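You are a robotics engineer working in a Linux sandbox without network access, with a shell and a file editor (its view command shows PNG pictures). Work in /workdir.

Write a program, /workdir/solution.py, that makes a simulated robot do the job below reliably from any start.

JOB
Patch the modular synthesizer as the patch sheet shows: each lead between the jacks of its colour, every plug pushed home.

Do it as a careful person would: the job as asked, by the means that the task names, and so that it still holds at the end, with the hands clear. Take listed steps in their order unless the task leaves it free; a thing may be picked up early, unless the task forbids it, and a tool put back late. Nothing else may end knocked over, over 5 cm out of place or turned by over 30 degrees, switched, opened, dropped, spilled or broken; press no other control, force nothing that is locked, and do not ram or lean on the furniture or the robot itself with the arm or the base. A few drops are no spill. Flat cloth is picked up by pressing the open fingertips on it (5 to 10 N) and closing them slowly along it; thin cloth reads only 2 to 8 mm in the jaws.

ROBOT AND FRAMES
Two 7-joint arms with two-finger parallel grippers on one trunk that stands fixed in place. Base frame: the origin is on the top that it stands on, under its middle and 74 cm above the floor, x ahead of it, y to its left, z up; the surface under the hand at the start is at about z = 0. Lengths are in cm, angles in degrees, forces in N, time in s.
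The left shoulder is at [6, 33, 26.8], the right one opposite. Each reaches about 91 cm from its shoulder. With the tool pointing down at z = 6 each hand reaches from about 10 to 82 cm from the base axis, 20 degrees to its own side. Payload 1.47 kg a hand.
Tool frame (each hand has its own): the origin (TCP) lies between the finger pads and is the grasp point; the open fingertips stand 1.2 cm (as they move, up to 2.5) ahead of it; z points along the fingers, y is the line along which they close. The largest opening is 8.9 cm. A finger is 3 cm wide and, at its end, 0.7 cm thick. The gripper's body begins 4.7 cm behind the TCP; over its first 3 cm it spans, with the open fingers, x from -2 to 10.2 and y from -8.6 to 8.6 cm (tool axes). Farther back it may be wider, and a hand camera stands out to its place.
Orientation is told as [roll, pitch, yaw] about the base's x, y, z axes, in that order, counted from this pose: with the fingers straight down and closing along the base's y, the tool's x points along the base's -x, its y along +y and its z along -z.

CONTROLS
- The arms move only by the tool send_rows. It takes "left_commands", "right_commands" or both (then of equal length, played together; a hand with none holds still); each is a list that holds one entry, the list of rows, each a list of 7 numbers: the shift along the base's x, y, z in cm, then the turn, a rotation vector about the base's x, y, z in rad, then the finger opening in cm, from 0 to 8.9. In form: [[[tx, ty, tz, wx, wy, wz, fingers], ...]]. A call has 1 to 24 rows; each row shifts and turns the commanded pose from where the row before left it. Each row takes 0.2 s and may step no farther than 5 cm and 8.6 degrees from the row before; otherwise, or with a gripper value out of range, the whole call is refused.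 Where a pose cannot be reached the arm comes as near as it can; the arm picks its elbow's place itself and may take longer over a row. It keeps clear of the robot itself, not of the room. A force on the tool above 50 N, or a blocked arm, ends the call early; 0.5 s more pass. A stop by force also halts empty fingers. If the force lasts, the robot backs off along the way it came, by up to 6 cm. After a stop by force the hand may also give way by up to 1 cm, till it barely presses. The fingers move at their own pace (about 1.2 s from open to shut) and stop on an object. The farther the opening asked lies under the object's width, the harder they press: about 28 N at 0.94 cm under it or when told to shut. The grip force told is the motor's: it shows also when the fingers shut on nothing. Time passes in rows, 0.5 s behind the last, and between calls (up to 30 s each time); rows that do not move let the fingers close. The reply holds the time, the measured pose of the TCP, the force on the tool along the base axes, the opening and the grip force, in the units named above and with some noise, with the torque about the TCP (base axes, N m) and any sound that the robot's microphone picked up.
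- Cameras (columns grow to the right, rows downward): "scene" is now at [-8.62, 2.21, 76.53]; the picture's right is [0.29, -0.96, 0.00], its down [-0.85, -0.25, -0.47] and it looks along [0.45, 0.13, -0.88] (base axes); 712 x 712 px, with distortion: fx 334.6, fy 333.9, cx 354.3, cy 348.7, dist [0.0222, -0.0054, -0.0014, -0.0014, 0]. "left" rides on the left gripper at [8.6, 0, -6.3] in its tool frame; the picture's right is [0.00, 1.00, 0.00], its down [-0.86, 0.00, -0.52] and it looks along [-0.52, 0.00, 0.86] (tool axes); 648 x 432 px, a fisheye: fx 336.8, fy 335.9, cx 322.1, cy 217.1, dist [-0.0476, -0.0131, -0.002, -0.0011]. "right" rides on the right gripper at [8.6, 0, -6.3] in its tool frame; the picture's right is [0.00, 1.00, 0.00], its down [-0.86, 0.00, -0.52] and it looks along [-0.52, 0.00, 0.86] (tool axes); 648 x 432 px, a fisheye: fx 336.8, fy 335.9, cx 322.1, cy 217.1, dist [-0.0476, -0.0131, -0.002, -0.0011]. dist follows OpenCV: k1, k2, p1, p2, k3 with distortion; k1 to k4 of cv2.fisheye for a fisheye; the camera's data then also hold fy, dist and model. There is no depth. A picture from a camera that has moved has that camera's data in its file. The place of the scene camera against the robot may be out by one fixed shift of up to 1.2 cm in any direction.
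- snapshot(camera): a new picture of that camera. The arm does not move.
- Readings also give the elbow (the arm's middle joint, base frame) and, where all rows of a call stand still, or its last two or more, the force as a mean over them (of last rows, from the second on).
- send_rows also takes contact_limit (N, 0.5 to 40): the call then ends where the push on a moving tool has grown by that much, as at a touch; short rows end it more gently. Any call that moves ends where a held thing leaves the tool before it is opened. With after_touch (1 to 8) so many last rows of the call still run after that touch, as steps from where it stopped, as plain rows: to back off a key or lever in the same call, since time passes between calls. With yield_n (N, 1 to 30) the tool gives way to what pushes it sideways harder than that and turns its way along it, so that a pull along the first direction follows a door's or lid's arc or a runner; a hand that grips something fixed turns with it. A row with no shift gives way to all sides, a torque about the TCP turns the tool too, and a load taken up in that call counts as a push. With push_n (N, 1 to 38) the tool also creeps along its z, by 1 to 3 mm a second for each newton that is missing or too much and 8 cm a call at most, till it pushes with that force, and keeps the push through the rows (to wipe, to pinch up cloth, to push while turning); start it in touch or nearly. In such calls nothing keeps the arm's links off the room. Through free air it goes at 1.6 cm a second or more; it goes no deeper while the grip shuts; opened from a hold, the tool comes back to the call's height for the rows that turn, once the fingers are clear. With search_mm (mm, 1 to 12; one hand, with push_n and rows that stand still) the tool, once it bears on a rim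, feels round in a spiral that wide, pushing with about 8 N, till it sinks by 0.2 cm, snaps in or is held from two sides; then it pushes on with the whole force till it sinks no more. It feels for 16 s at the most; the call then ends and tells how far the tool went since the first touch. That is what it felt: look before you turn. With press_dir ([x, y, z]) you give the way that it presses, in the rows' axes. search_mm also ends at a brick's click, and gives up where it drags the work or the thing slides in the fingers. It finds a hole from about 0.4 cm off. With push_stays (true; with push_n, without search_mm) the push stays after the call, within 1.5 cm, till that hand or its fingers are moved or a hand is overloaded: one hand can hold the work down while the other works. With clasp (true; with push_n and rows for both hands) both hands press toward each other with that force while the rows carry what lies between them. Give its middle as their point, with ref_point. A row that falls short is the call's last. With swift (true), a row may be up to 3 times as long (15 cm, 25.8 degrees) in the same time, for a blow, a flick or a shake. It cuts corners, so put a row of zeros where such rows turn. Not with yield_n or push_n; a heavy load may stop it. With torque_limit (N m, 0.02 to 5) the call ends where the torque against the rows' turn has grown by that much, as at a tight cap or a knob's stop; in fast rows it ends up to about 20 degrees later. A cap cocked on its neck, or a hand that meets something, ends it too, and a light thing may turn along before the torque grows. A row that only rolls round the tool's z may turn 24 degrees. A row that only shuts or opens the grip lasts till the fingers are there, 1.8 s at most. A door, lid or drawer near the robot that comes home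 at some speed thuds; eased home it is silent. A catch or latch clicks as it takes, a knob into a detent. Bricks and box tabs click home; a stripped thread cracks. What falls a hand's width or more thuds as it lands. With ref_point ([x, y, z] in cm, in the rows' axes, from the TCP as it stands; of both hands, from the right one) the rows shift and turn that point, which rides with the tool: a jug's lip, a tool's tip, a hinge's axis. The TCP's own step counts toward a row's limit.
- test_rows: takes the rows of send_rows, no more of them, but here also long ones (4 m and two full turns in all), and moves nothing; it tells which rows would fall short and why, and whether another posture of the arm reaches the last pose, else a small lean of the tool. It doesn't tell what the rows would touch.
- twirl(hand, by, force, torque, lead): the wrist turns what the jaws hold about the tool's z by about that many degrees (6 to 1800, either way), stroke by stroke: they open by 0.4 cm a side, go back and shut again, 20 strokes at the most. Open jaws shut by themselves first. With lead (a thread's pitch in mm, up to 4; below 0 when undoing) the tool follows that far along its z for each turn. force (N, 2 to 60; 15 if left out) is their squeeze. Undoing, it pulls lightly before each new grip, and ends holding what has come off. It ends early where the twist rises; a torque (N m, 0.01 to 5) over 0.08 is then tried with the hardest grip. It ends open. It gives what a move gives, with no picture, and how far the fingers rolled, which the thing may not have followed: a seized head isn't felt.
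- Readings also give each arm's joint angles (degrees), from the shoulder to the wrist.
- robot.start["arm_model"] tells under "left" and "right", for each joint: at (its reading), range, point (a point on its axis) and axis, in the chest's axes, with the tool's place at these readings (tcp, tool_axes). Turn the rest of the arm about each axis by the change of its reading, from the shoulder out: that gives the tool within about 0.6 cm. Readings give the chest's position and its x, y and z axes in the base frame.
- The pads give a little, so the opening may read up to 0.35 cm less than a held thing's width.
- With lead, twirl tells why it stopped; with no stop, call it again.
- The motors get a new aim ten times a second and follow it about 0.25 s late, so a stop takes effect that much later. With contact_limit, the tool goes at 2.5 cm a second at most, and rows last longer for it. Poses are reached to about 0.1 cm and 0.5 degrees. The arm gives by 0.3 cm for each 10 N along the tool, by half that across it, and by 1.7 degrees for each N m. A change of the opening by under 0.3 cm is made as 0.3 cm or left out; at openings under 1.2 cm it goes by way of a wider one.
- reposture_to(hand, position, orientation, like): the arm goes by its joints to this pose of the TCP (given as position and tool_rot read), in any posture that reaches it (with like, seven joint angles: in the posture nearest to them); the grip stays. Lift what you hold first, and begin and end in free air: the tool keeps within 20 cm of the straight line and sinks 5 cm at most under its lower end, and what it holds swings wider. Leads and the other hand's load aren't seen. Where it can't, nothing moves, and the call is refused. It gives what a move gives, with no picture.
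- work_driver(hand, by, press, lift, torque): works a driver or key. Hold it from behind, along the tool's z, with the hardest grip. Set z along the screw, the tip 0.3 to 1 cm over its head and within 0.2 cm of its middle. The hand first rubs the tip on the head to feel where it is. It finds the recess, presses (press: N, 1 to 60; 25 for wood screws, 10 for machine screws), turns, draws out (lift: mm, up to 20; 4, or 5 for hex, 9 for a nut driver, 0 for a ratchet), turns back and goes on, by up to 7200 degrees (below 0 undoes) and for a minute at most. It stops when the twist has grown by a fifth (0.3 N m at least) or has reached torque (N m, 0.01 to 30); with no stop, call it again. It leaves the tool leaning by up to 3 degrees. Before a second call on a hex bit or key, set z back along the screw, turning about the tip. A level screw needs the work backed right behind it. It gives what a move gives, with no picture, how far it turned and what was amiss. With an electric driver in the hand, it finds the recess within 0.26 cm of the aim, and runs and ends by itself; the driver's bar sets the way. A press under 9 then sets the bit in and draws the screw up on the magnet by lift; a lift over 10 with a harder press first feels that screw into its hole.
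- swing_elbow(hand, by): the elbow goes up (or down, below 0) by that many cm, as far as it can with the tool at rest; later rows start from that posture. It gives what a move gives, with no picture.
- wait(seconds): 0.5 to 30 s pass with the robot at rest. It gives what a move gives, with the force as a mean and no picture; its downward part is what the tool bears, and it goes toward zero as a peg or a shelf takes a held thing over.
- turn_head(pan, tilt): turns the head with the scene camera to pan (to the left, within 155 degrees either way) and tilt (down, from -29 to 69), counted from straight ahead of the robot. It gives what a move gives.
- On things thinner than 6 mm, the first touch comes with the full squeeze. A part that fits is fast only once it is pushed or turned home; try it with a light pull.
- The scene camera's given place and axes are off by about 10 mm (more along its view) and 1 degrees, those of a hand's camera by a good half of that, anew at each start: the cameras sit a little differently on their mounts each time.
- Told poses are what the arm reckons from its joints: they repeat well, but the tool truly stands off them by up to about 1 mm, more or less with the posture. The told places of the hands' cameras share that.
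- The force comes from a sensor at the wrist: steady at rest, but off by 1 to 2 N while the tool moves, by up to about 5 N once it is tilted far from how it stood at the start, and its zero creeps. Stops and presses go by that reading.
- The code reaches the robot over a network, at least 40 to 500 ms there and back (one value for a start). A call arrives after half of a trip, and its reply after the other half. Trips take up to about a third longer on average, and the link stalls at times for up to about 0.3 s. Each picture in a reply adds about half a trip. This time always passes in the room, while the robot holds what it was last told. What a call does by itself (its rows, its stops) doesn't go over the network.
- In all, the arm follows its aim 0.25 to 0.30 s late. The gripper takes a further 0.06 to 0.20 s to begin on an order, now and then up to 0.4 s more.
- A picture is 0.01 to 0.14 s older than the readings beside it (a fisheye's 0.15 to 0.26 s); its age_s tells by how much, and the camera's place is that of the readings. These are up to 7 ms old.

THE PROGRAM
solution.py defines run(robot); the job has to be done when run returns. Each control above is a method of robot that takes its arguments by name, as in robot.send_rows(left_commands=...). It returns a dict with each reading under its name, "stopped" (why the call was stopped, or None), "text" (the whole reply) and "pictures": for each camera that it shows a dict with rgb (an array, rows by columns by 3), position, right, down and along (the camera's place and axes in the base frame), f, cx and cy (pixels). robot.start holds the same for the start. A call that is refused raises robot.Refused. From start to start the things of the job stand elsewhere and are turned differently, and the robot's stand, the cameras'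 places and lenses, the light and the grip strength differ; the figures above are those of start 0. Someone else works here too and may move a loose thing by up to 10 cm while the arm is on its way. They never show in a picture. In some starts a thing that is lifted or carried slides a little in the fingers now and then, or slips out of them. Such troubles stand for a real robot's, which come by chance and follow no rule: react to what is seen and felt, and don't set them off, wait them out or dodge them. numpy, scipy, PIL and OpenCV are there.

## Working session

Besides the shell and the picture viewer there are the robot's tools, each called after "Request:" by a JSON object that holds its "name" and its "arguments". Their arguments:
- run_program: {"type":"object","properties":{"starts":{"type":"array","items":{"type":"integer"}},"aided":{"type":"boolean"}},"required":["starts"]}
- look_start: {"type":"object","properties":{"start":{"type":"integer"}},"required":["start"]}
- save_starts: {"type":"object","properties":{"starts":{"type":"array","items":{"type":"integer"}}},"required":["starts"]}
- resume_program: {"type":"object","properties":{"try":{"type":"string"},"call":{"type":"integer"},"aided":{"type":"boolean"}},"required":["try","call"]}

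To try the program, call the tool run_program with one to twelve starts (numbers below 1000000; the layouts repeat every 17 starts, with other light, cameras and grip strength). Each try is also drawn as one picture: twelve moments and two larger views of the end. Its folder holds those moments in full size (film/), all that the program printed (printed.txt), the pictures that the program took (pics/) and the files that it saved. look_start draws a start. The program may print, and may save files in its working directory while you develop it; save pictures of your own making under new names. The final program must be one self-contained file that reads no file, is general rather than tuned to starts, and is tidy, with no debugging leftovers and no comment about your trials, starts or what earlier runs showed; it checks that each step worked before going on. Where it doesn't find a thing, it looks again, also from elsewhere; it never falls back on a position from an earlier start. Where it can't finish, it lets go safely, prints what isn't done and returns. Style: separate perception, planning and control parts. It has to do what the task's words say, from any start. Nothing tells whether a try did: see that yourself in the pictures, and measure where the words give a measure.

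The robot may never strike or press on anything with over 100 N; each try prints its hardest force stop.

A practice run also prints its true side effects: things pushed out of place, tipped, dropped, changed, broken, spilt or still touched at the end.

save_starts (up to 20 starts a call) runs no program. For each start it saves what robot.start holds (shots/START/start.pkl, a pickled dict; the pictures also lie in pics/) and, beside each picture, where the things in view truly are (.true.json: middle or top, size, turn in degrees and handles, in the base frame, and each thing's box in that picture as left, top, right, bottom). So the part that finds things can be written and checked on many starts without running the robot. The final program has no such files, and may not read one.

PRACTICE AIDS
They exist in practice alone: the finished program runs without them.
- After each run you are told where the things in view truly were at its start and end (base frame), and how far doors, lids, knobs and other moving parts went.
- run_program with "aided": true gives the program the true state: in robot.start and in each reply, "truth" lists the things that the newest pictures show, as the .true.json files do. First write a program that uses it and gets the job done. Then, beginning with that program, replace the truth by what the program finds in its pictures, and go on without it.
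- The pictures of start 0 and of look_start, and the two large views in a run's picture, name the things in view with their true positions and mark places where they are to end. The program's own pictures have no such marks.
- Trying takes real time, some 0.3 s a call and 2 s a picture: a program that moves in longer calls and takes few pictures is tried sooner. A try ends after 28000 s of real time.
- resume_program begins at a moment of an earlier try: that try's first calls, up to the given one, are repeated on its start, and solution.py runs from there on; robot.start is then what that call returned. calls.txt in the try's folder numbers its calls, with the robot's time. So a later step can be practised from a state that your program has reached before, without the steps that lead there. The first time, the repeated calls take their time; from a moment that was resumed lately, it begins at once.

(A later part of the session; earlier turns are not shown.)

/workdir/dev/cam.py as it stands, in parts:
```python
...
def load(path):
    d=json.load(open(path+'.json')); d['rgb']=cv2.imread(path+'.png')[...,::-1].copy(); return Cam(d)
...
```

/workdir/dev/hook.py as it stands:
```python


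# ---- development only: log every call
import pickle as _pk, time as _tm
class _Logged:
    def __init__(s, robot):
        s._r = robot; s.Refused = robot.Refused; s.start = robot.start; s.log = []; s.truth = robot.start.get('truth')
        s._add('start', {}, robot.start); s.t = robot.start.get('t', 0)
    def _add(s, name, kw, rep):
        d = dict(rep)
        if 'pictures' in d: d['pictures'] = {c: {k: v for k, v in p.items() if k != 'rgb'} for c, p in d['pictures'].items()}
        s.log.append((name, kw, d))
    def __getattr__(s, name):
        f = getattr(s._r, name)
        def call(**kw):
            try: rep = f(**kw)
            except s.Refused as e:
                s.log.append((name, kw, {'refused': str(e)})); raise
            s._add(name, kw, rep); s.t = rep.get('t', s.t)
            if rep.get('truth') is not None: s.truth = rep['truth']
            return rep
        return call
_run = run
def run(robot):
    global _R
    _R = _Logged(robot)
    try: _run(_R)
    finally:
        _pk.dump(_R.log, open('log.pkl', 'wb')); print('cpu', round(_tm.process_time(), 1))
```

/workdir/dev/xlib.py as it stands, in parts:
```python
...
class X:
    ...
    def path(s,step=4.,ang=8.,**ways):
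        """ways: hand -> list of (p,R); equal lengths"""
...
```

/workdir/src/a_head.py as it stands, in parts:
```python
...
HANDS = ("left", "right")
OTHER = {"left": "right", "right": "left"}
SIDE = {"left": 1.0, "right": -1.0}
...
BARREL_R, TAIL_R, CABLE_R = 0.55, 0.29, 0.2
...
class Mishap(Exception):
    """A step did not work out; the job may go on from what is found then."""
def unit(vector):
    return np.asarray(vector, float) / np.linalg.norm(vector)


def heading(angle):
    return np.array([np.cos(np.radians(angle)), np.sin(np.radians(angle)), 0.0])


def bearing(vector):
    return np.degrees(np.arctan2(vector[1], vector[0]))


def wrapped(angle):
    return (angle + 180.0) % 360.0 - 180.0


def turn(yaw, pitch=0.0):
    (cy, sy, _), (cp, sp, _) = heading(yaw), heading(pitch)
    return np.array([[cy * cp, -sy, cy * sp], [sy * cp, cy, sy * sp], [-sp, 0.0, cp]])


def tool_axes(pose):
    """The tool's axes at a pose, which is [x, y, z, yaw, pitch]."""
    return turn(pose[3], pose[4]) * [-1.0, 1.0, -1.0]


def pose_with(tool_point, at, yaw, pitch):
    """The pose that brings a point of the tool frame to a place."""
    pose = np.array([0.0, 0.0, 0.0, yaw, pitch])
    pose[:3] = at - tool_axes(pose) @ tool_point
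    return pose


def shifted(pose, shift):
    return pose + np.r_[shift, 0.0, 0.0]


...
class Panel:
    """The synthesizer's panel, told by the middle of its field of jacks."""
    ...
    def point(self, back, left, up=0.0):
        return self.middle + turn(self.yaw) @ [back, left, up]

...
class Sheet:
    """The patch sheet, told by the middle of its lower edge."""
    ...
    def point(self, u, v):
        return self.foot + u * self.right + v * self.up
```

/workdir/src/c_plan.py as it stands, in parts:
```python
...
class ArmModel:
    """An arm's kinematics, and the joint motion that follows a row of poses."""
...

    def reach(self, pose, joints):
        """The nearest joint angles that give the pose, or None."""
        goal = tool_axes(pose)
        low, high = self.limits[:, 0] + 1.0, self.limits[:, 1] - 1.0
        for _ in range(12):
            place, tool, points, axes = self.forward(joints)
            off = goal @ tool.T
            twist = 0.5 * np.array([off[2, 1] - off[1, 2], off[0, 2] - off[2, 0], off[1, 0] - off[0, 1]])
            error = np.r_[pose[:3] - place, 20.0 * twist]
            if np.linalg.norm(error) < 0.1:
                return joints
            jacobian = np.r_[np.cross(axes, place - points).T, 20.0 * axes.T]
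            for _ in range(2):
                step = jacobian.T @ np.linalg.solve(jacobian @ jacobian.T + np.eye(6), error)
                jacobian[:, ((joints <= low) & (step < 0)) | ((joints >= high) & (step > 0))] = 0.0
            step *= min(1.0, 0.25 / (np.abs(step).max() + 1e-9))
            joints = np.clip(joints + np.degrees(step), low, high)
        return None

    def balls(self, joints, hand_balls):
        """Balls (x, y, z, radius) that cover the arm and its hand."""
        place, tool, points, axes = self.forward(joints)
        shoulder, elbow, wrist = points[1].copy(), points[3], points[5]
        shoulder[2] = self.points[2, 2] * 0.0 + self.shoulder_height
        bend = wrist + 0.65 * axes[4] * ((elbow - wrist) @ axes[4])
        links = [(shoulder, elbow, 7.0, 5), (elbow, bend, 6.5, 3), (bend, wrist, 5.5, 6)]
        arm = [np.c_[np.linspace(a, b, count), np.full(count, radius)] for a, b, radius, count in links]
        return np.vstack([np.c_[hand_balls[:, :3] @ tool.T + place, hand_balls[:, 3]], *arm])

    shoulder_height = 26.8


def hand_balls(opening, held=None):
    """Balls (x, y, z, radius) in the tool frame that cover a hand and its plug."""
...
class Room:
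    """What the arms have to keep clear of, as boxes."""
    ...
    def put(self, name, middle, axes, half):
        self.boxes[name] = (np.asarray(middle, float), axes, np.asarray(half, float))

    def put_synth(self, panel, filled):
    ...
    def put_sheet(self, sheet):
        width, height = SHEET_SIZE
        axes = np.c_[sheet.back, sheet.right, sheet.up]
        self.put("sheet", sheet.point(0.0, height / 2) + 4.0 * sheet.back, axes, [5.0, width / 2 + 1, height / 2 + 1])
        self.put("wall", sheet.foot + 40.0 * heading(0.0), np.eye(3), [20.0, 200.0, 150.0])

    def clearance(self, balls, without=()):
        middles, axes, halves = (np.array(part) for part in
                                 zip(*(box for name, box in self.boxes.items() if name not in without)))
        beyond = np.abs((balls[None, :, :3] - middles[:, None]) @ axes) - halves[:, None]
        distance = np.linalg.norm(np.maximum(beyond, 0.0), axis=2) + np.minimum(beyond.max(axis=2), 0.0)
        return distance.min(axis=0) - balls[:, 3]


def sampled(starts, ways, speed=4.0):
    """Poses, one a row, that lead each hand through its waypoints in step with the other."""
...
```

```bash
cd /workdir; python3 - <<'EOF'
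s=open('src/c_plan.py').read()
s=s.replace('''        shoulder, elbow, wrist = points[1].copy(), points[3], points[5]
        shoulder[2] = self.points[2, 2] * 0.0 + self.shoulder_height
        bend = wrist + 0.65 * axes[4] * ((elbow - wrist) @ axes[4])
        links = [(shoulder, elbow, 7.0, 5), (elbow, bend, 6.5, 3), (bend, wrist, 5.5, 6)]
        arm = [np.c_[np.linspace(a, b, count), np.full(count, radius)] for a, b, radius, count in links]
        return np.vstack([np.c_[hand_balls[:, :3] @ tool.T + place, hand_balls[:, 3]], *arm])

    shoulder_height = 26.8
''','''        shoulder, elbow, wrist = points[1], points[3], points[5]
        bend = wrist + 0.65 * axes[4] * ((elbow - wrist) @ axes[4])
        links = [(wrist, bend, 6.5, 6), (bend, elbow, 7.0, 3), (elbow, shoulder, 7.5, 5),
                 (shoulder, shoulder * [1, 1, 0], 6.3, 7)]
        fore, bent, upper, stand = (np.c_[np.linspace(a, b, count), np.full(count, radius)]
                                    for a, b, radius, count in links)
        hand = np.c_[hand_balls[:, :3] @ tool.T + place, hand_balls[:, 3]]
        return hand, np.r_[fore, bent], np.r_[upper, stand]
''').replace('"""Balls (x, y, z, radius) that cover the arm and its hand."""','"""Balls (x, y, z, radius) that cover the hand, the forearm and the rest of the arm."""')
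s+='''def gaps(balls, others):
    apart = np.linalg.norm(balls[:, None, :3] - others[None, :, :3], axis=2)
    return (apart - others[:, 3]).min(axis=1) - balls[:, 3]


class HandState:
    def __init__(self, pose, joints, opening, held):
        self.pose, self.joints, self.opening, self.held = pose, joints, opening, held

    def but(self, **changes):
        return HandState(**{**vars(self), **changes})


class Planner:
    """Tries motions out on the arms' models. A state maps each hand to a HandState."""

    def __init__(self, start):
        self.models = {hand: ArmModel(start, hand) for hand in HANDS}
        self.room = Room()

    def clearances(self, joints, shapes, moving, without):
        parts = {hand: self.models[hand].balls(joints[hand], shapes[hand]) for hand in HANDS}
        found = []
        for hand in moving:
            tool, forearm, rest = parts[hand]
            outer = np.r_[tool, forearm]
            found += [self.room.clearance(outer, without), gaps(tool, rest),
                      gaps(outer, np.vstack(parts[OTHER[hand]])) - 1.0]
        return np.concatenate(found)

    def trial(self, state, ways, without=()):
        """The least clearance along the ways (below 0: no way through) and the state after them."""
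        poses = sampled({hand: state[hand].pose for hand in ways}, ways, 3.0)
        joints = {hand: state[hand].joints for hand in HANDS}
        shapes = {hand: hand_balls(state[hand].opening, state[hand].held) for hand in HANDS}
        excused = np.minimum(self.clearances(joints, shapes, ways, without) - 0.15, 0.0)
        least = np.inf
        for row in range(1, len(next(iter(poses.values())))):
            for hand in ways:
                joints[hand] = self.models[hand].reach(poses[hand][row], joints[hand])
                if joints[hand] is None:
                    return -np.inf, state
            least = min(least, (self.clearances(joints, shapes, ways, without) - excused).min())
            if least < 0.0:
                return least, state
        return least, {**state, **{hand: state[hand].but(pose=ways[hand][-1], joints=joints[hand]) for hand in ways}}

    def wound(self, hand, now, goal):
        """The goal, with its yaw counted the way round that the wrist can turn."""
        base = self.models[hand].points[0]
        swing = wrapped(bearing(goal[:3] - base) - bearing(now.pose[:3] - base))
        options = wrapped(goal[3] - now.pose[3]) + np.array([0.0, -360.0, 360.0])
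        wrist = now.joints[6] + SIDE[hand] * (options - swing)
        return np.r_[goal[:3], now.pose[3] + options[np.abs(wrist).argmin()], goal[4]]

    def routes(self, state, goals):
        """Ways to the goals, the simplest first."""
        starts = {hand: state[hand].pose for hand in goals}

        def over(hand, rise):
            height = max(starts[hand][2], goals[hand][2]) + rise
            return [np.r_[pose[:2], height, pose[3:]] for pose in (starts[hand], goals[hand])] + [goals[hand]]

        yield {hand: [goals[hand]] for hand in goals}
        for rise in (0.0, 6.0, 14.0):
            yield {hand: over(hand, rise) for hand in goals}
        for aside in (12.0, 25.0):
            yield {hand: [shifted(pose, [0.0, SIDE[hand] * aside, 4.0]) for pose in (starts[hand], goals[hand])]
                   + [goals[hand]] for hand in goals}
        if len(goals) == 2:
            for rise, first in itertools.product((0.0, 12.0), HANDS):
                second = OTHER[first]
                yield {first: over(first, rise) + [goals[first]] * 3, second: [starts[second]] * 3 + over(second, rise)}

    def route(self, state, goals, margin=0.0):
        """A free way to the goals and the state after it, or None."""
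        goals = {hand: self.wound(hand, state[hand], goal) for hand, goal in goals.items()}
        for ways in self.routes(state, goals):
            least, after = self.trial(state, ways)
            if least >= margin:
                return ways, after
        return None


'''
open('src/c_plan.py','w').write(s)
EOF
cat > src/d_ctrl.py <<'EOF'
# =============================================================================
# Control
# =============================================================================

class Arms:
    """Moves the two arms, keeps their readings and takes pictures."""

    def __init__(self, robot, planner):
        self.robot, self.planner = robot, planner
        self.readings = robot.start
        self.opening = {hand: min(8.9, robot.start[hand + "_gripper_width"]) for hand in HANDS}
        self.held = {hand: None for hand in HANDS}
        self.yaw = {hand: 0.0 for hand in HANDS}
        self.mounts = {hand: Mount.told(robot.start["pictures"][hand], *self.frame(hand)) for hand in HANDS}
        self.gains = {camera: np.ones(3) for camera in (*HANDS, "scene")}
        self.sounds = []

    def reading(self, hand, name):
        return np.array(self.readings[f"{hand}_{name}"], float)

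    def frame(self, hand):
        angles = Rotation.from_euler("xyz", self.reading(hand, "tool_rot"), degrees=True)
        return self.reading(hand, "position"), angles.as_matrix() * [-1.0, 1.0, -1.0]

    def pose(self, hand):
        _, pitch, yaw = self.reading(hand, "tool_rot")
        return np.r_[self.reading(hand, "position"), self.yaw[hand] + wrapped(yaw - self.yaw[hand]), pitch]

    def state(self):
        return {hand: HandState(self.pose(hand), self.reading(hand, "joint angles"),
                                max(self.opening[hand], 2 * BARREL_R), self.held[hand]) for hand in HANDS}

    def send(self, rows, **options):
        """Plays rows for one hand or both; tells why they were stopped, if they were."""
        commands = {hand + "_commands": [np.asarray(some, float).tolist()] for hand, some in rows.items()}
        self.readings = self.robot.send_rows(**commands, **options)
        self.sounds += [line for line in self.readings["text"].splitlines() if line.startswith("heard")]
        return self.readings["stopped"]

    def row(self, hand, shift=(0.0, 0.0, 0.0), spin=(0.0, 0.0, 0.0)):
        return [*shift, *spin, self.opening[hand]]

    def follow(self, ways, speed=4.0, still=2):
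        """Leads the hands through waypoints and lets them come to rest."""
        poses = sampled({hand: self.pose(hand) for hand in ways}, ways, speed)
        rows = {}
        for hand, some in poses.items():
            axes = [self.frame(hand)[1]] + [tool_axes(pose) for pose in some[1:]]
            spins = [Rotation.from_matrix(b @ a.T).as_rotvec() for a, b in zip(axes, axes[1:])]
            spins[0] *= min(1.0, 0.149 / (np.linalg.norm(spins[0]) + 1e-9))
            rows[hand] = [self.row(hand, (b - a)[:3], spin) for a, b, spin in zip(some, some[1:], spins)]
            rows[hand] += [self.row(hand)] * still
        for first in range(0, len(next(iter(rows.values()))), 24):
            stopped = self.send({hand: some[first:first + 24] for hand, some in rows.items()})
            self.yaw.update({hand: some[:first + 25][-1][3] for hand, some in poses.items()})
            if stopped:
                raise Mishap(stopped)
        for hand, some in poses.items():
            off = self.pose(hand) - some[-1]
            if np.linalg.norm(off[:3]) > 1.5 or np.abs(off[3:]).max() > 5.0:
                raise Mishap(f"the {hand} hand did not get where it should")

    def go(self, speed=4.0, **goals):
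        found = self.planner.route(self.state(), goals)
        if found is None:
            raise Mishap("no free way for the " + " and ".join(goals) + " hand")
        self.follow(found[0], speed)

    def look(self, camera):
        picture = self.robot.snapshot(camera=camera)["pictures"][camera]
        if camera == "scene":
            return View(picture, self.gains[camera])
        return View(picture, self.gains[camera], self.mounts[camera], self.frame(camera))


EOF
cat > src/b_see.py <<'EOF'
# =============================================================================
# Perception
# =============================================================================

class Mount:
    """Where a hand camera sits in the tool frame; the rows of axes are right, down and along."""

    def __init__(self, place, axes):
        self.place, self.axes = place, axes

    @staticmethod
    def told(picture, tool_place, tool):
        place, axes = told_pose(picture)
        return Mount((place - tool_place) @ tool, axes @ tool)

    def moved(self, change):
        return Mount(self.place + change[:3], Rotation.from_rotvec(change[3:]).as_matrix() @ self.axes)


def told_pose(picture):
    axes = np.array([picture["right"], picture["down"], picture["along"]], float)
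    return np.array(picture["position"], float), Rotation.from_matrix(axes).as_matrix()


class View:
    """A picture with its camera's pose and lens."""

    def __init__(self, picture, gain, mount=None, tool_frame=None):
        self.rgb = np.asarray(picture["rgb"], np.float32) * np.float32(gain)
        self.focal = np.array([picture["f"], picture.get("fy", picture["f"])])
        self.centre = np.array([picture["cx"], picture["cy"]])
        self.dist = np.r_[picture.get("dist", []), np.zeros(5)][:5]
        self.fisheye = picture.get("model") == "fisheye"
        self.tool_frame = tool_frame
        self.place, self.axes = told_pose(picture)
        if mount is not None:
            self.remount(mount)

    def remount(self, mount):
        tool_place, tool = self.tool_frame
        self.place, self.axes = tool_place + tool @ mount.place, mount.axes @ tool.T

    def project(self, points):
        local = (np.asarray(points, float) - self.place) @ self.axes.T
        k = self.dist
        radius = np.hypot(local[..., :1], local[..., 1:2]) + 1e-9
        angle = np.arctan2(radius, local[..., 2:])
        if self.fisheye:
            a2 = angle ** 2
            flat = local[..., :2] / radius * angle * (1 + a2 * (k[0] + a2 * (k[1] + a2 * (k[2] + a2 * k[3]))))
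        else:
            flat = local[..., :2] / np.maximum(local[..., 2:], 1e-6)
            r2 = (flat ** 2).sum(axis=-1, keepdims=True)
            skew = np.array([k[3], k[2]])
            flat = flat * (1 + r2 * (k[0] + r2 * (k[1] + r2 * k[4])) + 2 * (flat @ skew)[..., None]) + r2 * skew
        return np.where(angle < 1.0, flat * self.focal + self.centre, -1e3)

    def shows(self, points, border=2.0):
        pixels = self.project(points)
        return np.all((pixels > border) & (pixels < np.array(self.rgb.shape[1::-1]) - 1 - border), axis=-1)

    def sample(self, image, points):
        return read_pixels(image, self.project(points))


def read_pixels(image, pixels):
    pixels = np.float32(pixels)
    return cv2.remap(image, pixels[..., 0], pixels[..., 1], cv2.INTER_LINEAR)


EOF
cat > dev/x1.py <<'EOF'
def run(robot):
    pl = Planner(robot.start); a = Arms(robot, pl)
    pl.room.put("low", [40, 20, 0], np.eye(3), [25, 90, 14])
    a.go(left=np.array([20., 80, 40, 0, 0]), right=np.array([30., -2, 38, 0, 15]))
    a.look('scene'); T = {t['name']: t for t in robot.truth}
    a.look('right'); T.update({t['name']: t for t in robot.truth})
    del pl.room.boxes['low']
    s = T['modular synthesizer']; yaw = s['yaw'] + 90
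    panel = Panel(np.r_[s['centre'][:2], 5.3] - 2.6 * heading(yaw), yaw); pl.room.put_synth(panel, [])
    s = T['patch sheet']; yaw = s['yaw'] + 90
    pl.room.put_sheet(Sheet(np.r_[s['centre'][:2], 0] - 9.65 * heading(yaw), yaw))
    print('truth', T['modular synthesizer'], s)
    def view(hand, target, yaw, pitch, dist):
        m = a.mounts[hand]
        return pose_with(m.place + dist * unit(m.axes[2] - 0.15 * m.axes[1]), target, yaw, pitch)
    def show(h): print(h, robot.t, a.pose(h).round(1), a.reading(h, 'joint angles'))
    for yaw, pitch, dist in [(0, 35, 24), (-90, 10, 20), (-180, -20, 19), (-200, 30, 21)]:
        a.go(right=view('right', panel.point(0, -7), yaw, pitch, dist)); a.look('right'); show('right')
    a.go(right=view('right', panel.point(0, -31, -4), 0, 40, 27), left=view('left', panel.point(0, 29, -4), 0, 40, 30))
    a.look('right'); a.look('left'); show('right'); show('left')
    for yaw, pitch, dist in [(0, 35, 24), (-90, 10, 20), (-180, -20, 19), (-160, 30, 21)]:
        a.go(left=view('left', panel.point(0, 5), yaw, pitch, dist)); a.look('left'); show('left')
    print(robot.test_rows(left_commands=[[[0, -45, 0, 0, 0, 0, 8]]])['text'])
EOF
cat > dev/fake.py <<'EOF'
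"""A kinematic stand-in for the robot, for checking plans offline."""
import pickle, numpy as np
from scipy.spatial.transform import Rotation
class Fake:
    class Refused(Exception): pass
    def __init__(s, M, start, truth=None):
        s.M=M; s.start=start; s.now=dict(start); s.m={h:M.ArmModel(start,h) for h in M.HANDS}; s.t=0; s.truth=truth
    def send_rows(s,**kw):
        n=0
        for h in s.M.HANDS:
            rows=kw.get(h+'_commands')
            if rows is None: continue
            rows=np.array(rows[0]); n=len(rows); assert n<=24
            q=np.array(s.now[h+'_joint angles'],float); p=np.array(s.now[h+'_position'],float)
            R=Rotation.from_euler('xyz',s.now[h+'_tool_rot'],degrees=True)
            for r in rows:
                assert np.linalg.norm(r[:3])<=5 and np.linalg.norm(r[3:6])<=0.15,r
                p=p+r[:3]; R=Rotation.from_rotvec(r[3:6])*R; e=R.as_euler('xyz',degrees=True)
                q2=s.m[h].reach(np.r_[p,e[2],e[1]],q)
                if q2 is None: print('fake: unreachable',h,p,e)
                else: q=q2
            s.now={**s.now,h+'_position':p,h+'_tool_rot':e,h+'_joint angles':q.round(1)}
        s.t+=0.2*n+0.75
        s.now.update(text='',stopped=None,t=s.t); return s.now
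    def snapshot(s,camera): s.t+=0.3; return {'pictures':s.start['pictures']}
    def test_rows(s,**kw): return {'text':''}
EOF
cat src/a_head.py src/b_see.py src/c_plan.py src/d_ctrl.py dev/x1.py > tmp/m1.py
cat > tmp/u2.py <<'EOF'
import sys,pickle,time; sys.path[:0]=['dev','tmp']
import m1 as M, numpy as np
from fake import Fake
np.set_printoptions(suppress=True,linewidth=200)
for s,x,y in [(0,22,24),(3,30.8,26.9),(2,20,32),(14,33,22),(19,33,32)]:
    st=pickle.load(open(f'shots/{s}/start.pkl','rb'))
    f=Fake(M,st,[{'name':'modular synthesizer','centre':[x,y,3.3],'yaw':-90},{'name':'patch sheet','centre':[x+28.6,y-4,3.3],'yaw':-90}])
    t=time.time(); print('start',s)
    try: M.run(f)
    except M.Mishap as e: print('MISHAP',e)
    print(time.time()-t)
EOF
python3 tmp/u2.py
```

```text
start 0
truth {'name': 'modular synthesizer', 'centre': [22, 24, 3.3], 'yaw': -90} {'name': 'patch sheet', 'centre': [50.6, 20, 3.3], 'yaw': -90}
right 6.3999999999999995 [27.9 17.  18.6  0.  35. ] [  54.9   32.7   -0.7   81.4   28.1   88.5 -132.3]
right 10.65 [ 19.4  14.   17.1 -90.   10. ] [ 75.8   1.4  -2.7 128.2   4.5  40.9 -20.1]
right 14.900000000000002 [  22.    17.    16.2 -180.   -20. ] [ 72.6  20.5  -8.9 101.5  22.6  68.9  53.8]
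MISHAP no free way for the right hand
0.45674967765808105
start 3
truth {'name': 'modular synthesizer', 'centre': [30.8, 26.9, 3.3], 'yaw': -90} {'name': 'patch sheet', 'centre': [59.400000000000006, 22.9, 3.3], 'yaw': -90}
right 15.150000000000004 [36.7 20.  18.6  0.  35. ] [  45.4   57.     9.5   41.    19.6  104.1 -126.7]
right 19.400000000000006 [ 28.3  16.9  17.1 -90.   10. ] [ 69.4  11.9  -5.  114.7   7.6  44.7 -30.4]
right 23.650000000000006 [  30.8   19.8   16.3 -180.   -20. ] [ 68.4  34.5 -14.   80.4  24.8  78.9  48.3]
MISHAP no free way for the right hand
0.5748004913330078
start 2
truth {'name': 'modular synthesizer', 'centre': [20, 32, 3.3], 'yaw': -90} {'name': 'patch sheet', 'centre': [48.6, 28, 3.3], 'yaw': -90}
right 7.999999999999999 [26.  25.1 18.6  0.  35. ] [  80.1   54.3  -44.2   55.9   59.7  106.1 -133.9]
right 15.8 [ 17.5  22.   17.1 -90.   10. ] [ 82.6  14.1  -5.4 111.9   5.   44.3 -15.8]
right 21.650000000000002 [  20.    24.9   16.3 -180.   -20. ] [74.8 33.3 -7.2 82.3 23.5 73.6 60. ]
MISHAP no free way for the right hand
0.7345643043518066
start 14
truth {'name': 'modular synthesizer', 'centre': [33, 22, 3.3], 'yaw': -90} {'name': 'patch sheet', 'centre': [61.6, 18, 3.3], 'yaw': -90}
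right 14.950000000000003 [38.9 15.  18.6  0.  35. ] [  29.4   50.5   30.3   57.4    4.9   98.  -125.9]
right 19.200000000000003 [ 30.4  12.   17.1 -90.   10. ] [ 36.8   6.5  23.6 122.2   3.5  43.1 -32.3]
right 23.450000000000003 [  33.1   15.    16.3 -180.   -20. ] [43.2 28.5 13.6 90.  10.4 73.9 52. ]
right 26.700000000000003 [  23.9   17.4   16.4 -200.    30. ] [ 75.5  20.4   7.2 104.  -34.8  67.2 119.5]
right 34.599999999999994 [41.  -9.  16.7 -0.  40. ] [ 149.   -59.8  -99.    96.1  -26.1  100.  -120.5]
left 34.599999999999994 [ 41.9  51.   19.5 360.   40. ] [  1.   21.5 -23.3  98.6  -6.7  98.8 157.6]
left 45.999999999999986 [39.  27.  18.6 -0.  35. ] [ 116.9  -74.7  -77.9  112.4  -41.4  115.1 -120.2]
left 55.39999999999998 [ 30.4  23.9  17.1 270.   10. ] [ 33.6 -36.   -5.8 157.6 -13.6  63.8 125.6]
left 59.64999999999998 [ 33.   27.   16.3 180.  -20. ] [ 60.9 -25.2 -48.1 143.1 -12.6  74.4  24.3]
left 62.89999999999998 [ 23.8  24.6  16.3 200.   30. ] [ 83.6 -86.2 -20.5 180.  -49.6  93.5 103.7]

1.0759234428405762
start 19
truth {'name': 'modular synthesizer', 'centre': [33, 32, 3.3], 'yaw': -90} {'name': 'patch sheet', 'centre': [61.6, 28, 3.3], 'yaw': -90}
MISHAP no free way for the right hand
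0.3812270164489746
```

```bash
cd /workdir; python3 - <<'EOF'
s=open('src/c_plan.py').read()
s=s.replace('''    def reach(self, pose, joints):
        """The nearest joint angles that give the pose, or None."""
        goal = tool_axes(pose)
        low, high = self.limits[:, 0] + 1.0, self.limits[:, 1] - 1.0
        for _ in range(12):
''','''    def reach(self, pose, joints, locked=(), steps=12):
        """The nearest joint angles that give the pose, or None."""
        goal = tool_axes(pose)
        low, high = self.limits[:, 0] + 1.0, self.limits[:, 1] - 1.0
        for _ in range(steps):
''').replace('''20.0 * axes.T]
''','''20.0 * axes.T]
            jacobian[:, list(locked)] = 0.0
''')
s=s.replace('''    def wound(self, hand, now, goal):''','''    def upright(self, hand, pose):
        """Joint angles for a pose with the elbow right over the line from shoulder to wrist."""
        model = self.models[hand]
        out = bearing(pose[:3] - 24.0 * tool_axes(pose)[:, 2] - model.points[0])
        guess = [-SIDE[hand] * out, 0.0, 0.0, 100.0, 0.0, 70.0, -SIDE[hand] * wrapped(out - pose[3] - 180.0), ]
        return model.reach(pose, np.clip(guess, *model.limits.T), locked=[2], steps=40)

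    def swing(self, state, hand, pose):
        """Upright joint angles for a pose, if the arm can turn its joints straight to them."""
        goal = self.upright(hand, pose)
        if goal is None:
            return None
        joints = {each: state[each].joints for each in HANDS}
        shapes = {each: hand_balls(state[each].opening, state[each].held) for each in HANDS}
        for joints[hand] in np.linspace(joints[hand], goal, 20)[1:]:
            if self.clearances(joints, shapes, [hand], ()).min() < 3.0:
                return None
        return goal

    def wound(self, hand, now, goal):''')
open('src/c_plan.py','w').write(s)
s=open('src/d_ctrl.py').read()
s=s.replace('''    def look(self, camera):''','''    def straighten(self, hand, pose):
        """Takes an empty hand to a pose by its joints, so that the arm ends upright; tells if it did."""
        joints = self.planner.swing(self.state(), hand, pose)
        if joints is None:
            return False
        try:
            self.readings = self.robot.reposture_to(hand=hand, position=pose[:3].tolist(), like=joints.tolist(),
                                                    orientation=[0.0, float(pose[4]), float(wrapped(pose[3]))])
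        except self.robot.Refused:
            return False
        if self.readings["stopped"]:
            raise Mishap(self.readings["stopped"])
        return True

    def look(self, camera):''')
open('src/d_ctrl.py','w').write(s)
s=open('dev/fake.py').read()
s=s.replace('''    def snapshot(''','''    def reposture_to(s,hand,position,orientation,like):
        s.t+=3; s.now={**s.now,hand+'_position':position,hand+'_tool_rot':orientation,hand+'_joint angles':np.round(like,1),'text':'','stopped':None}; return s.now
    def wait(s,seconds): s.t+=seconds+0.25; return s.now
    def snapshot(''')
open('dev/fake.py','w').write(s)
EOF
cat > dev/x1.py <<'EOF'
def run(robot):
    pl = Planner(robot.start); a = Arms(robot, pl)
    def show(h): print(h, robot.t, a.pose(h).round(1), a.reading(h, 'joint angles'))
    pl.room.put("low", [45, 20, 0], np.eye(3), [27, 90, 14])
    for h, p in (('left', [22., 72, 40, -45, 0]), ('right', [30., -2, 38, 0, 15])):
        p = np.array(p); print(h, a.reading(h, 'joint angles'), pl.upright(h, p).round(1))
        if not a.straighten(h, p): print('no swing'); a.go(**{h: p})
        show(h)
    a.readings = robot.wait(seconds=0.5)
    a.look('scene'); T = {t['name']: t for t in robot.truth}
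    a.look('right'); T.update({t['name']: t for t in robot.truth})
    del pl.room.boxes['low']
    s = T['modular synthesizer']; yaw = s['yaw'] + 90
    panel = Panel(np.r_[s['centre'][:2], 5.3] - 2.6 * heading(yaw), yaw); pl.room.put_synth(panel, [])
    s = T['patch sheet']; yaw = s['yaw'] + 90
    pl.room.put_sheet(Sheet(np.r_[s['centre'][:2], 0] - 9.65 * heading(yaw), yaw))
    def view(hand, target, yaw, pitch, dist):
        m = a.mounts[hand]
        return pose_with(m.place + dist * unit(m.axes[2] - 0.15 * m.axes[1]), target, yaw, pitch)
    def visit(h, *args):
        try: a.go(**{h: view(h, *args)}); a.look(h); show(h)
        except Mishap as e: print(args, e)
    for yaw, pitch, dist in [(0, 20, 23), (-90, 5, 20), (-180, -28, 19), (-215, 0, 20)]: visit('right', panel.point(0, -10), yaw, pitch, dist)
    a.go(right=np.array([32., -10, 30, -200, 0]))
    p = view('right', panel.point(-2, -31, -4), 0, 35, 28)
    if not a.straighten('right', p): print('no swing'); a.go(right=p)
    show('right')
    visit('left', panel.point(-2, 29, -4), 0, 35, 30); a.look('right')
    for yaw, pitch, dist in [(-10, 30, 23), (-90, 5, 20), (-180, -28, 19), (-135, -15, 20)]: visit('left', panel.point(0, 5), yaw, pitch, dist)
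    print(robot.test_rows(left_commands=[[[0, -45, 0, 0, 0, 0, 8]]])['text'])
EOF
cat src/a_head.py src/b_see.py src/c_plan.py src/d_ctrl.py dev/x1.py > tmp/m1.py; python3 tmp/u2.py
```

```text
start 0
left [-70.5 -14.6  -2.  125.8  -0.5  68.8 107.8] [-67.7  -9.6   0.   99.   -0.   90.6  67.3]
left 3 [ 22.  72.  40. -45.   0.] [-67.7  -9.6   0.   99.   -0.   90.6  67.3]
right [  47.1  -17.9  -10.   117.    -3.1   80.6 -141.8] [  45.3   -7.3    0.    99.1   10.7   98.7 -134.1]
right 6 [30. -2. 38.  0. 15.] [  45.3   -7.3    0.    99.1   10.7   98.7 -134.1]
right 10.600000000000001 [24.2 14.  19.4  0.  20. ] [  53.8   15.6    8.3  103.2   16.2   71.7 -124.5]
right 14.850000000000001 [ 19.4  12.1  17.3 -90.    5. ] [ 63.4   0.6   9.4 127.1   1.9  47.5 -18.4]
right 19.1 [  23.5   14.    15.8 -180.   -28. ] [ 57.5  20.7   1.9 102.9  24.3  73.1  48.8]
right 22.150000000000002 [  18.6   14.5   17.4 -215.     0. ] [ 74.    7.3   1.1 117.4  -0.2  55.3 110.2]
right 28.300000000000004 [  26.8   -7.    18.5 -360.    35. ] [  37.1   -1.2    0.   127.    20.3   83.9 -150.6]
left 31.550000000000004 [27.2 53.  20.5  0.  35. ] [-65.2  -9.9  34.2 130.9 -12.7  87.5 151. ]
left 45.0 [  26.5   27.7   18.3 -370.    30. ] [ 104.3  -87.2  -65.3  139.3  -40.7  118.  -112.9]
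(array([19.4, 29. ,  5.3]), -90, 5, 20) no free way for the left hand
left 52.599999999999994 [  23.5   29.    15.8 -180.   -28. ] [ 55.8 -41.1 -45.2 154.4 -16.3  85.   30.6]
left 55.64999999999999 [  21.    30.6   17.2 -135.   -15. ] [ 27.3 -68.2 -29.7 168.  -14.2  85.   64.4]

1.6094543933868408
start 3
left [  56.4  -45.7  -32.4  129.9  -22.5   91.1 -147.9] [-67.7  -9.6   0.   99.    0.   90.6  67.3]
left 3 [ 22.  72.  40. -45.   0.] [-67.7  -9.6   0.   99.    0.   90.6  67.3]
right [  38.1   -7.1    3.4  107.6    0.4   79.5 -138.5] [  45.3   -7.3    0.    99.1   10.7   98.8 -134.1]
right 6 [30. -2. 38.  0. 15.] [  45.3   -7.3    0.    99.1   10.7   98.8 -134.1]
right 10.600000000000001 [33.  17.  19.4  0.  20. ] [  51.2   30.     5.    81.7   14.2   80.2 -128.1]
right 14.850000000000001 [ 28.3  15.   17.3 -90.    5. ] [ 69.5  11.2  -5.5 113.7   4.2  50.7 -28.4]
right 19.1 [  32.3   16.8   15.8 -180.   -28. ] [ 62.7  35.9 -13.6  79.7  29.2  85.3  42.6]
right 22.150000000000002 [  27.4   17.3   17.4 -215.     0. ] [ 88.   18.8 -23.7 103.6   8.7  59.3  96. ]
right 28.300000000000004 [  35.6   -4.    18.5 -360.    35. ] [  33.6   14.9    0.   106.4   18.5   89.  -151.8]
left 31.750000000000004 [36.  55.9 20.5  0.  35. ] [-57.   10.2  31.7 110.7 -19.   93.5 160.3]
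left 44.6 [  35.3   30.6   18.3 -370.    30. ] [ 101.2  -58.8  -75.9  126.   -37.8  105.5 -139.8]
left 54.2 [ 28.2  30.   17.3 -90.    5. ] [  1.2 -50.9  10.8 165.3   3.7  65.8  96.5]
left 58.45 [  32.3   31.9   15.8 -180.   -28. ] [ 23.1 -11.5 -20.8 139.6  -2.4  79.2   4.7]
left 61.5 [  29.8   33.5   17.2 -135.   -15. ] [ 10.1 -35.5 -18.2 155.4  -0.7  70.1  41.4]

1.0361919403076172
start 2
left [-87.3 -15.3  -1.3 119.7  -0.4  75.5  91.5] [-67.7  -9.6   0.   99.    0.   90.6  67.3]
left 3 [ 22.  72.  40. -45.   0.] [-67.7  -9.6   0.   99.    0.   90.6  67.3]
right [ 103.8  -32.9  -83.5   99.7  -32.9   85.3 -155.4] [  45.3   -7.3    0.    99.1   10.7   98.7 -134.1]
right 6 [30. -2. 38.  0. 15.] [  45.3   -7.3    0.    99.1   10.7   98.7 -134.1]
right 10.8 [22.3 22.1 19.4  0.  20. ] [  58.4   28.2   10.4   85.6   14.1   74.7 -116.8]
right 15.05 [ 17.5  20.   17.3 -90.    5. ] [ 77.5  13.3  -0.1 110.9   1.4  50.9 -13.4]
right 19.3 [  21.5   21.9   15.8 -180.   -28. ] [70.8 32.6 -8.5 85.3 30.  78.  52.7]
right 23.95 [  16.6   22.5   17.4 -215.     0. ] [ 81.1  20.7  -2.2  99.    0.9  60.2 113.6]
right 30.5 [  24.8    1.1   18.5 -360.    35. ] [  46.5    5.7    0.   119.2   24.9   81.6 -143.1]
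left 33.75 [25.2 61.  20.5  0.  35. ] [-66.1  -3.   25.5 125.4 -20.9  85.3 146. ]
left 46.59999999999999 [  24.5   35.7   18.3 -370.    30. ] [  91.9  -96.2  -61.3  142.1  -42.1  130.3 -118.6]
(array([17.4, 37. ,  5.3]), -90, 5, 20) no free way for the left hand
left 54.19999999999999 [  21.5   37.    15.8 -180.   -28. ] [ 41.4 -48.4 -46.4 156.5 -25.6  92.3  21. ]
left 57.249999999999986 [  19.    38.6   17.2 -135.   -15. ] [ 12.4 -70.5 -36.2 165.6 -22.9  92.3  48.3]

1.3648462295532227
start 14
left [  68.4  -44.2  -51.8  125.4  -33.3   86.2 -151.6] [-67.7  -9.6   0.   99.   -0.   90.6  67.3]
left 3 [ 22.  72.  40. -45.   0.] [-67.7  -9.6   0.   99.   -0.   90.6  67.3]
right [  15.1   18.    26.2   80.    -7.9   83.8 -138.9] [  45.3   -7.4    0.    99.1   10.7   98.7 -134.1]
right 6 [30. -2. 38.  0. 15.] [  45.3   -7.4    0.    99.1   10.7   98.7 -134.1]
right 10.4 [35.2 12.  19.4  0.  20. ] [  48.2   24.4    2.8   89.8   14.5   79.1 -133.5]
right 14.650000000000002 [ 30.4  10.1  17.3 -90.    5. ] [ 62.4   5.3  -2.9 121.2   3.7  49.2 -32.8]
right 18.900000000000002 [  34.6   12.    15.8 -180.   -28. ] [ 56.8  30.7 -10.7  87.4  25.6  83.5  39. ]
right 21.950000000000003 [  29.7   12.5   17.4 -215.     0. ] [ 78.3  11.6 -16.7 112.3   4.   56.6  94.6]
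right 27.900000000000002 [  37.8   -9.    18.6 -360.    35. ] [  27.6   13.8    0.   107.6   15.4   90.4 -156.7]
left 31.550000000000004 [38.3 51.  20.4 -0.  35. ] [-55.2  11.1  36.6 110.2 -16.4  95.  166.5]
left 44.4 [  37.6   25.7   18.3 -370.    30. ] [ 112.   -54.8  -81.   120.5  -35.1  101.9 -137.6]
left 54.0 [ 30.4  25.   17.3 -90.    5. ] [ 11.  -40.3  10.5 159.9   2.3  61.5 107.8]
left 58.25 [  34.5   27.    15.8 -180.   -28. ] [ 31.3  -6.5 -22.2 134.7   2.2  79.    8.9]
left 61.3 [  32.    28.6   17.3 -135.   -15. ] [ 20.4 -31.2 -18.4 153.    2.3  66.5  49.3]

0.9339382648468018
start 19
left [-85.4 -14.6  -2.9 109.1  -0.7  85.5  91.9] [-67.7  -9.6   0.   99.   -0.   90.6  67.3]
left 3 [ 22.  72.  40. -45.   0.] [-67.7  -9.6   0.   99.   -0.   90.6  67.3]
right [ 104.7  -37.9  -88.9  111.2  -39.8   74.  -151.1] [  45.3   -7.4    0.    99.2   10.7   98.7 -134.1]
right 6 [30. -2. 38.  0. 15.] [  45.3   -7.4    0.    99.2   10.7   98.7 -134.1]
right 10.8 [35.2 22.  19.4  0.  20. ] [  52.7   43.8    5.3   59.6   13.    87.9 -124.9]
right 15.05 [ 30.4  20.1  17.3 -90.    5. ] [ 74.7  21.7 -11.6  99.5   7.9  55.  -30.3]
right 19.3 [  34.6   22.    15.8 -180.   -28. ] [ 62.4  51.1 -17.3  55.1  34.3  94.9  46.1]
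right 22.35 [  29.7   22.5   17.4 -215.     0. ] [ 92.4  32.3 -33.3  87.1  18.7  66.1  90.6]
right 28.700000000000003 [  37.8    1.    18.6 -360.    35. ] [  36.4   23.7    0.    94.1   19.9   91.6 -148.3]
left 31.950000000000003 [38.3 61.  20.4  0.  35. ] [-53.6  18.9  26.2  99.6 -23.1  96.  158. ]
left 44.79999999999999 [  37.5   35.8   18.3 -370.    30. ] [  98.1  -57.   -78.7  121.6  -40.8  107.5 -148.2]
left 54.39999999999999 [ 30.4  35.   17.3 -90.    5. ] [ -4.2 -45.1   3.7 163.3  -2.7  61.7  89.7]
left 58.64999999999999 [  34.5   37.    15.8 -180.   -28. ] [ 18.6  -6.9 -23.9 135.   -4.9  79.4  -2.3]
left 61.69999999999999 [  32.    38.6   17.2 -135.   -15. ] [  7.3 -28.2 -23.5 149.7  -3.   69.3  33.9]

1.078104019165039
```

```bash
cd /workdir; sed -i 's/\[(-10, 30, 23), (-90, 5, 20), (-180, -28, 19), (-135, -15, 20)\]: visit(.left., panel.point(0, 5)/[(-40, 30, 23), (-100, -15, 20), (-180, -28, 19), (-150, -5, 22)]: visit("left", panel.point(1, 7)/' dev/x1.py; cat src/a_head.py src/b_see.py src/c_plan.py src/d_ctrl.py dev/x1.py > tmp/m1.py; python3 tmp/u2.py | grep -v ^right; cat tmp/m1.py dev/hook.py > solution.py
```

```text
start 0
left [-70.5 -14.6  -2.  125.8  -0.5  68.8 107.8] [-67.7  -9.6   0.   99.   -0.   90.6  67.3]
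left 3 [ 22.  72.  40. -45.   0.] [-67.7  -9.6   0.   99.   -0.   90.6  67.3]
left 31.550000000000004 [27.2 53.  20.5  0.  35. ] [-65.2  -9.9  34.2 130.9 -12.7  87.5 151. ]
left 35.1 [ 25.9  26.3  18.3 -40.   30. ] [-30.2 -38.2  51.2 146.3  13.1  87.5 143.5]
left 38.949999999999996 [  20.8   33.2   17.2 -100.   -15. ] [ -9.3 -70.4 -11.4 172.2   3.1  83.7  67. ]
left 42.79999999999999 [  24.5   31.    15.8 -180.   -28. ] [ 25.1 -29.  -20.4 153.6  -5.3  81.8  11.6]
left 45.649999999999984 [  21.3   31.5   19.2 -150.    -5. ] [ 11.4 -69.6  -8.  168.2  -4.4  85.1  39.4]

0.7320504188537598
start 3
left [  56.4  -45.7  -32.4  129.9  -22.5   91.1 -147.9] [-67.7  -9.6   0.   99.    0.   90.6  67.3]
left 3 [ 22.  72.  40. -45.   0.] [-67.7  -9.6   0.   99.    0.   90.6  67.3]
left 31.750000000000004 [36.  55.9 20.5  0.  35. ] [-57.   10.2  31.7 110.7 -19.   93.5 160.3]
left 35.300000000000004 [ 34.7  29.3  18.3 -40.   30. ] [-36.8 -14.6  51.  134.1  -3.   81.8 151.7]
left 39.15 [  29.6   36.2   17.2 -100.   -15. ] [-14.9 -39.6  -4.3 159.8  11.4  67.2  56.9]
left 42.99999999999999 [  33.3   33.9   15.8 -180.   -28. ] [  4.1  -8.9  -5.3 137.7  -1.3  79.2  -0.4]
left 45.84999999999999 [  30.2   34.5   19.2 -150.    -5. ] [ -2.8 -42.   -2.3 157.4   0.7  69.1  25.3]

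0.7194006443023682
start 2
left [-87.3 -15.3  -1.3 119.7  -0.4  75.5  91.5] [-67.7  -9.6   0.   99.    0.   90.6  67.3]
left 3 [ 22.  72.  40. -45.   0.] [-67.7  -9.6   0.   99.    0.   90.6  67.3]
left 33.75 [25.2 61.  20.5  0.  35. ] [-66.1  -3.   25.5 125.4 -20.9  85.3 146. ]
left 37.3 [ 23.9  34.4  18.3 -40.   30. ] [-30.4 -44.6  39.9 155.1   6.   84.8 133.2]
left 41.14999999999999 [  18.8   41.2   17.2 -100.   -15. ] [-18.3 -63.8 -24.9 167.5 -10.5  83.9  54. ]
left 44.999999999999986 [  22.5   39.    15.8 -180.   -28. ] [ 19.5 -35.  -30.2 155.4 -17.6  85.4   4.4]
left 47.84999999999998 [  19.3   39.5   19.2 -150.    -5. ] [ -0.4 -73.6 -20.1 167.4 -17.1  89.9  25.2]

0.9162778854370117
start 14
left [  68.4  -44.2  -51.8  125.4  -33.3   86.2 -151.6] [-67.7  -9.6   0.   99.   -0.   90.6  67.3]
left 3 [ 22.  72.  40. -45.   0.] [-67.7  -9.6   0.   99.   -0.   90.6  67.3]
left 31.550000000000004 [38.3 51.  20.4 -0.  35. ] [-55.2  11.1  36.6 110.2 -16.4  95.  166.5]
left 35.1 [ 37.   24.3  18.3 -40.   30. ] [-36.4  -3.4  57.9 126.1  -6.7  84.2 163.1]
left 38.949999999999996 [  31.8   31.2   17.3 -100.   -15. ] [-12.5 -37.2   4.7 158.6  18.9  64.7  62.1]
left 42.79999999999999 [  35.5   29.    15.8 -180.   -28. ] [  2.1  -4.6   3.5 133.1   2.9  79.4   4.3]
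left 45.649999999999984 [  32.3   29.5   19.2 -150.    -5. ] [ -1.8 -36.8   6.4 154.3   7.2  66.7  30.1]

0.7129566669464111
start 19
left [-85.4 -14.6  -2.9 109.1  -0.7  85.5  91.9] [-67.7  -9.6   0.   99.   -0.   90.6  67.3]
left 3 [ 22.  72.  40. -45.   0.] [-67.7  -9.6   0.   99.   -0.   90.6  67.3]
left 31.950000000000003 [38.3 61.  20.4  0.  35. ] [-53.6  18.9  26.2  99.6 -23.1  96.  158. ]
left 35.5 [ 37.   34.3  18.3 -40.   30. ] [-37.9  -9.9  45.1 132.4  -9.8  79.9 149.1]
left 39.349999999999994 [  31.8   41.2   17.2 -100.   -15. ] [-21.  -29.4  -5.7 153.   10.3  65.5  49.3]
left 43.19999999999999 [  35.5   39.    15.8 -180.   -28. ] [ -5.2  -4.   -3.1 132.6  -4.2  79.3  -6.5]
left 46.04999999999998 [  32.3   39.5   19.2 -150.    -5. ] [-11.4 -34.4  -3.2 152.8  -0.4  66.3  16.2]

0.7222659587860107
```

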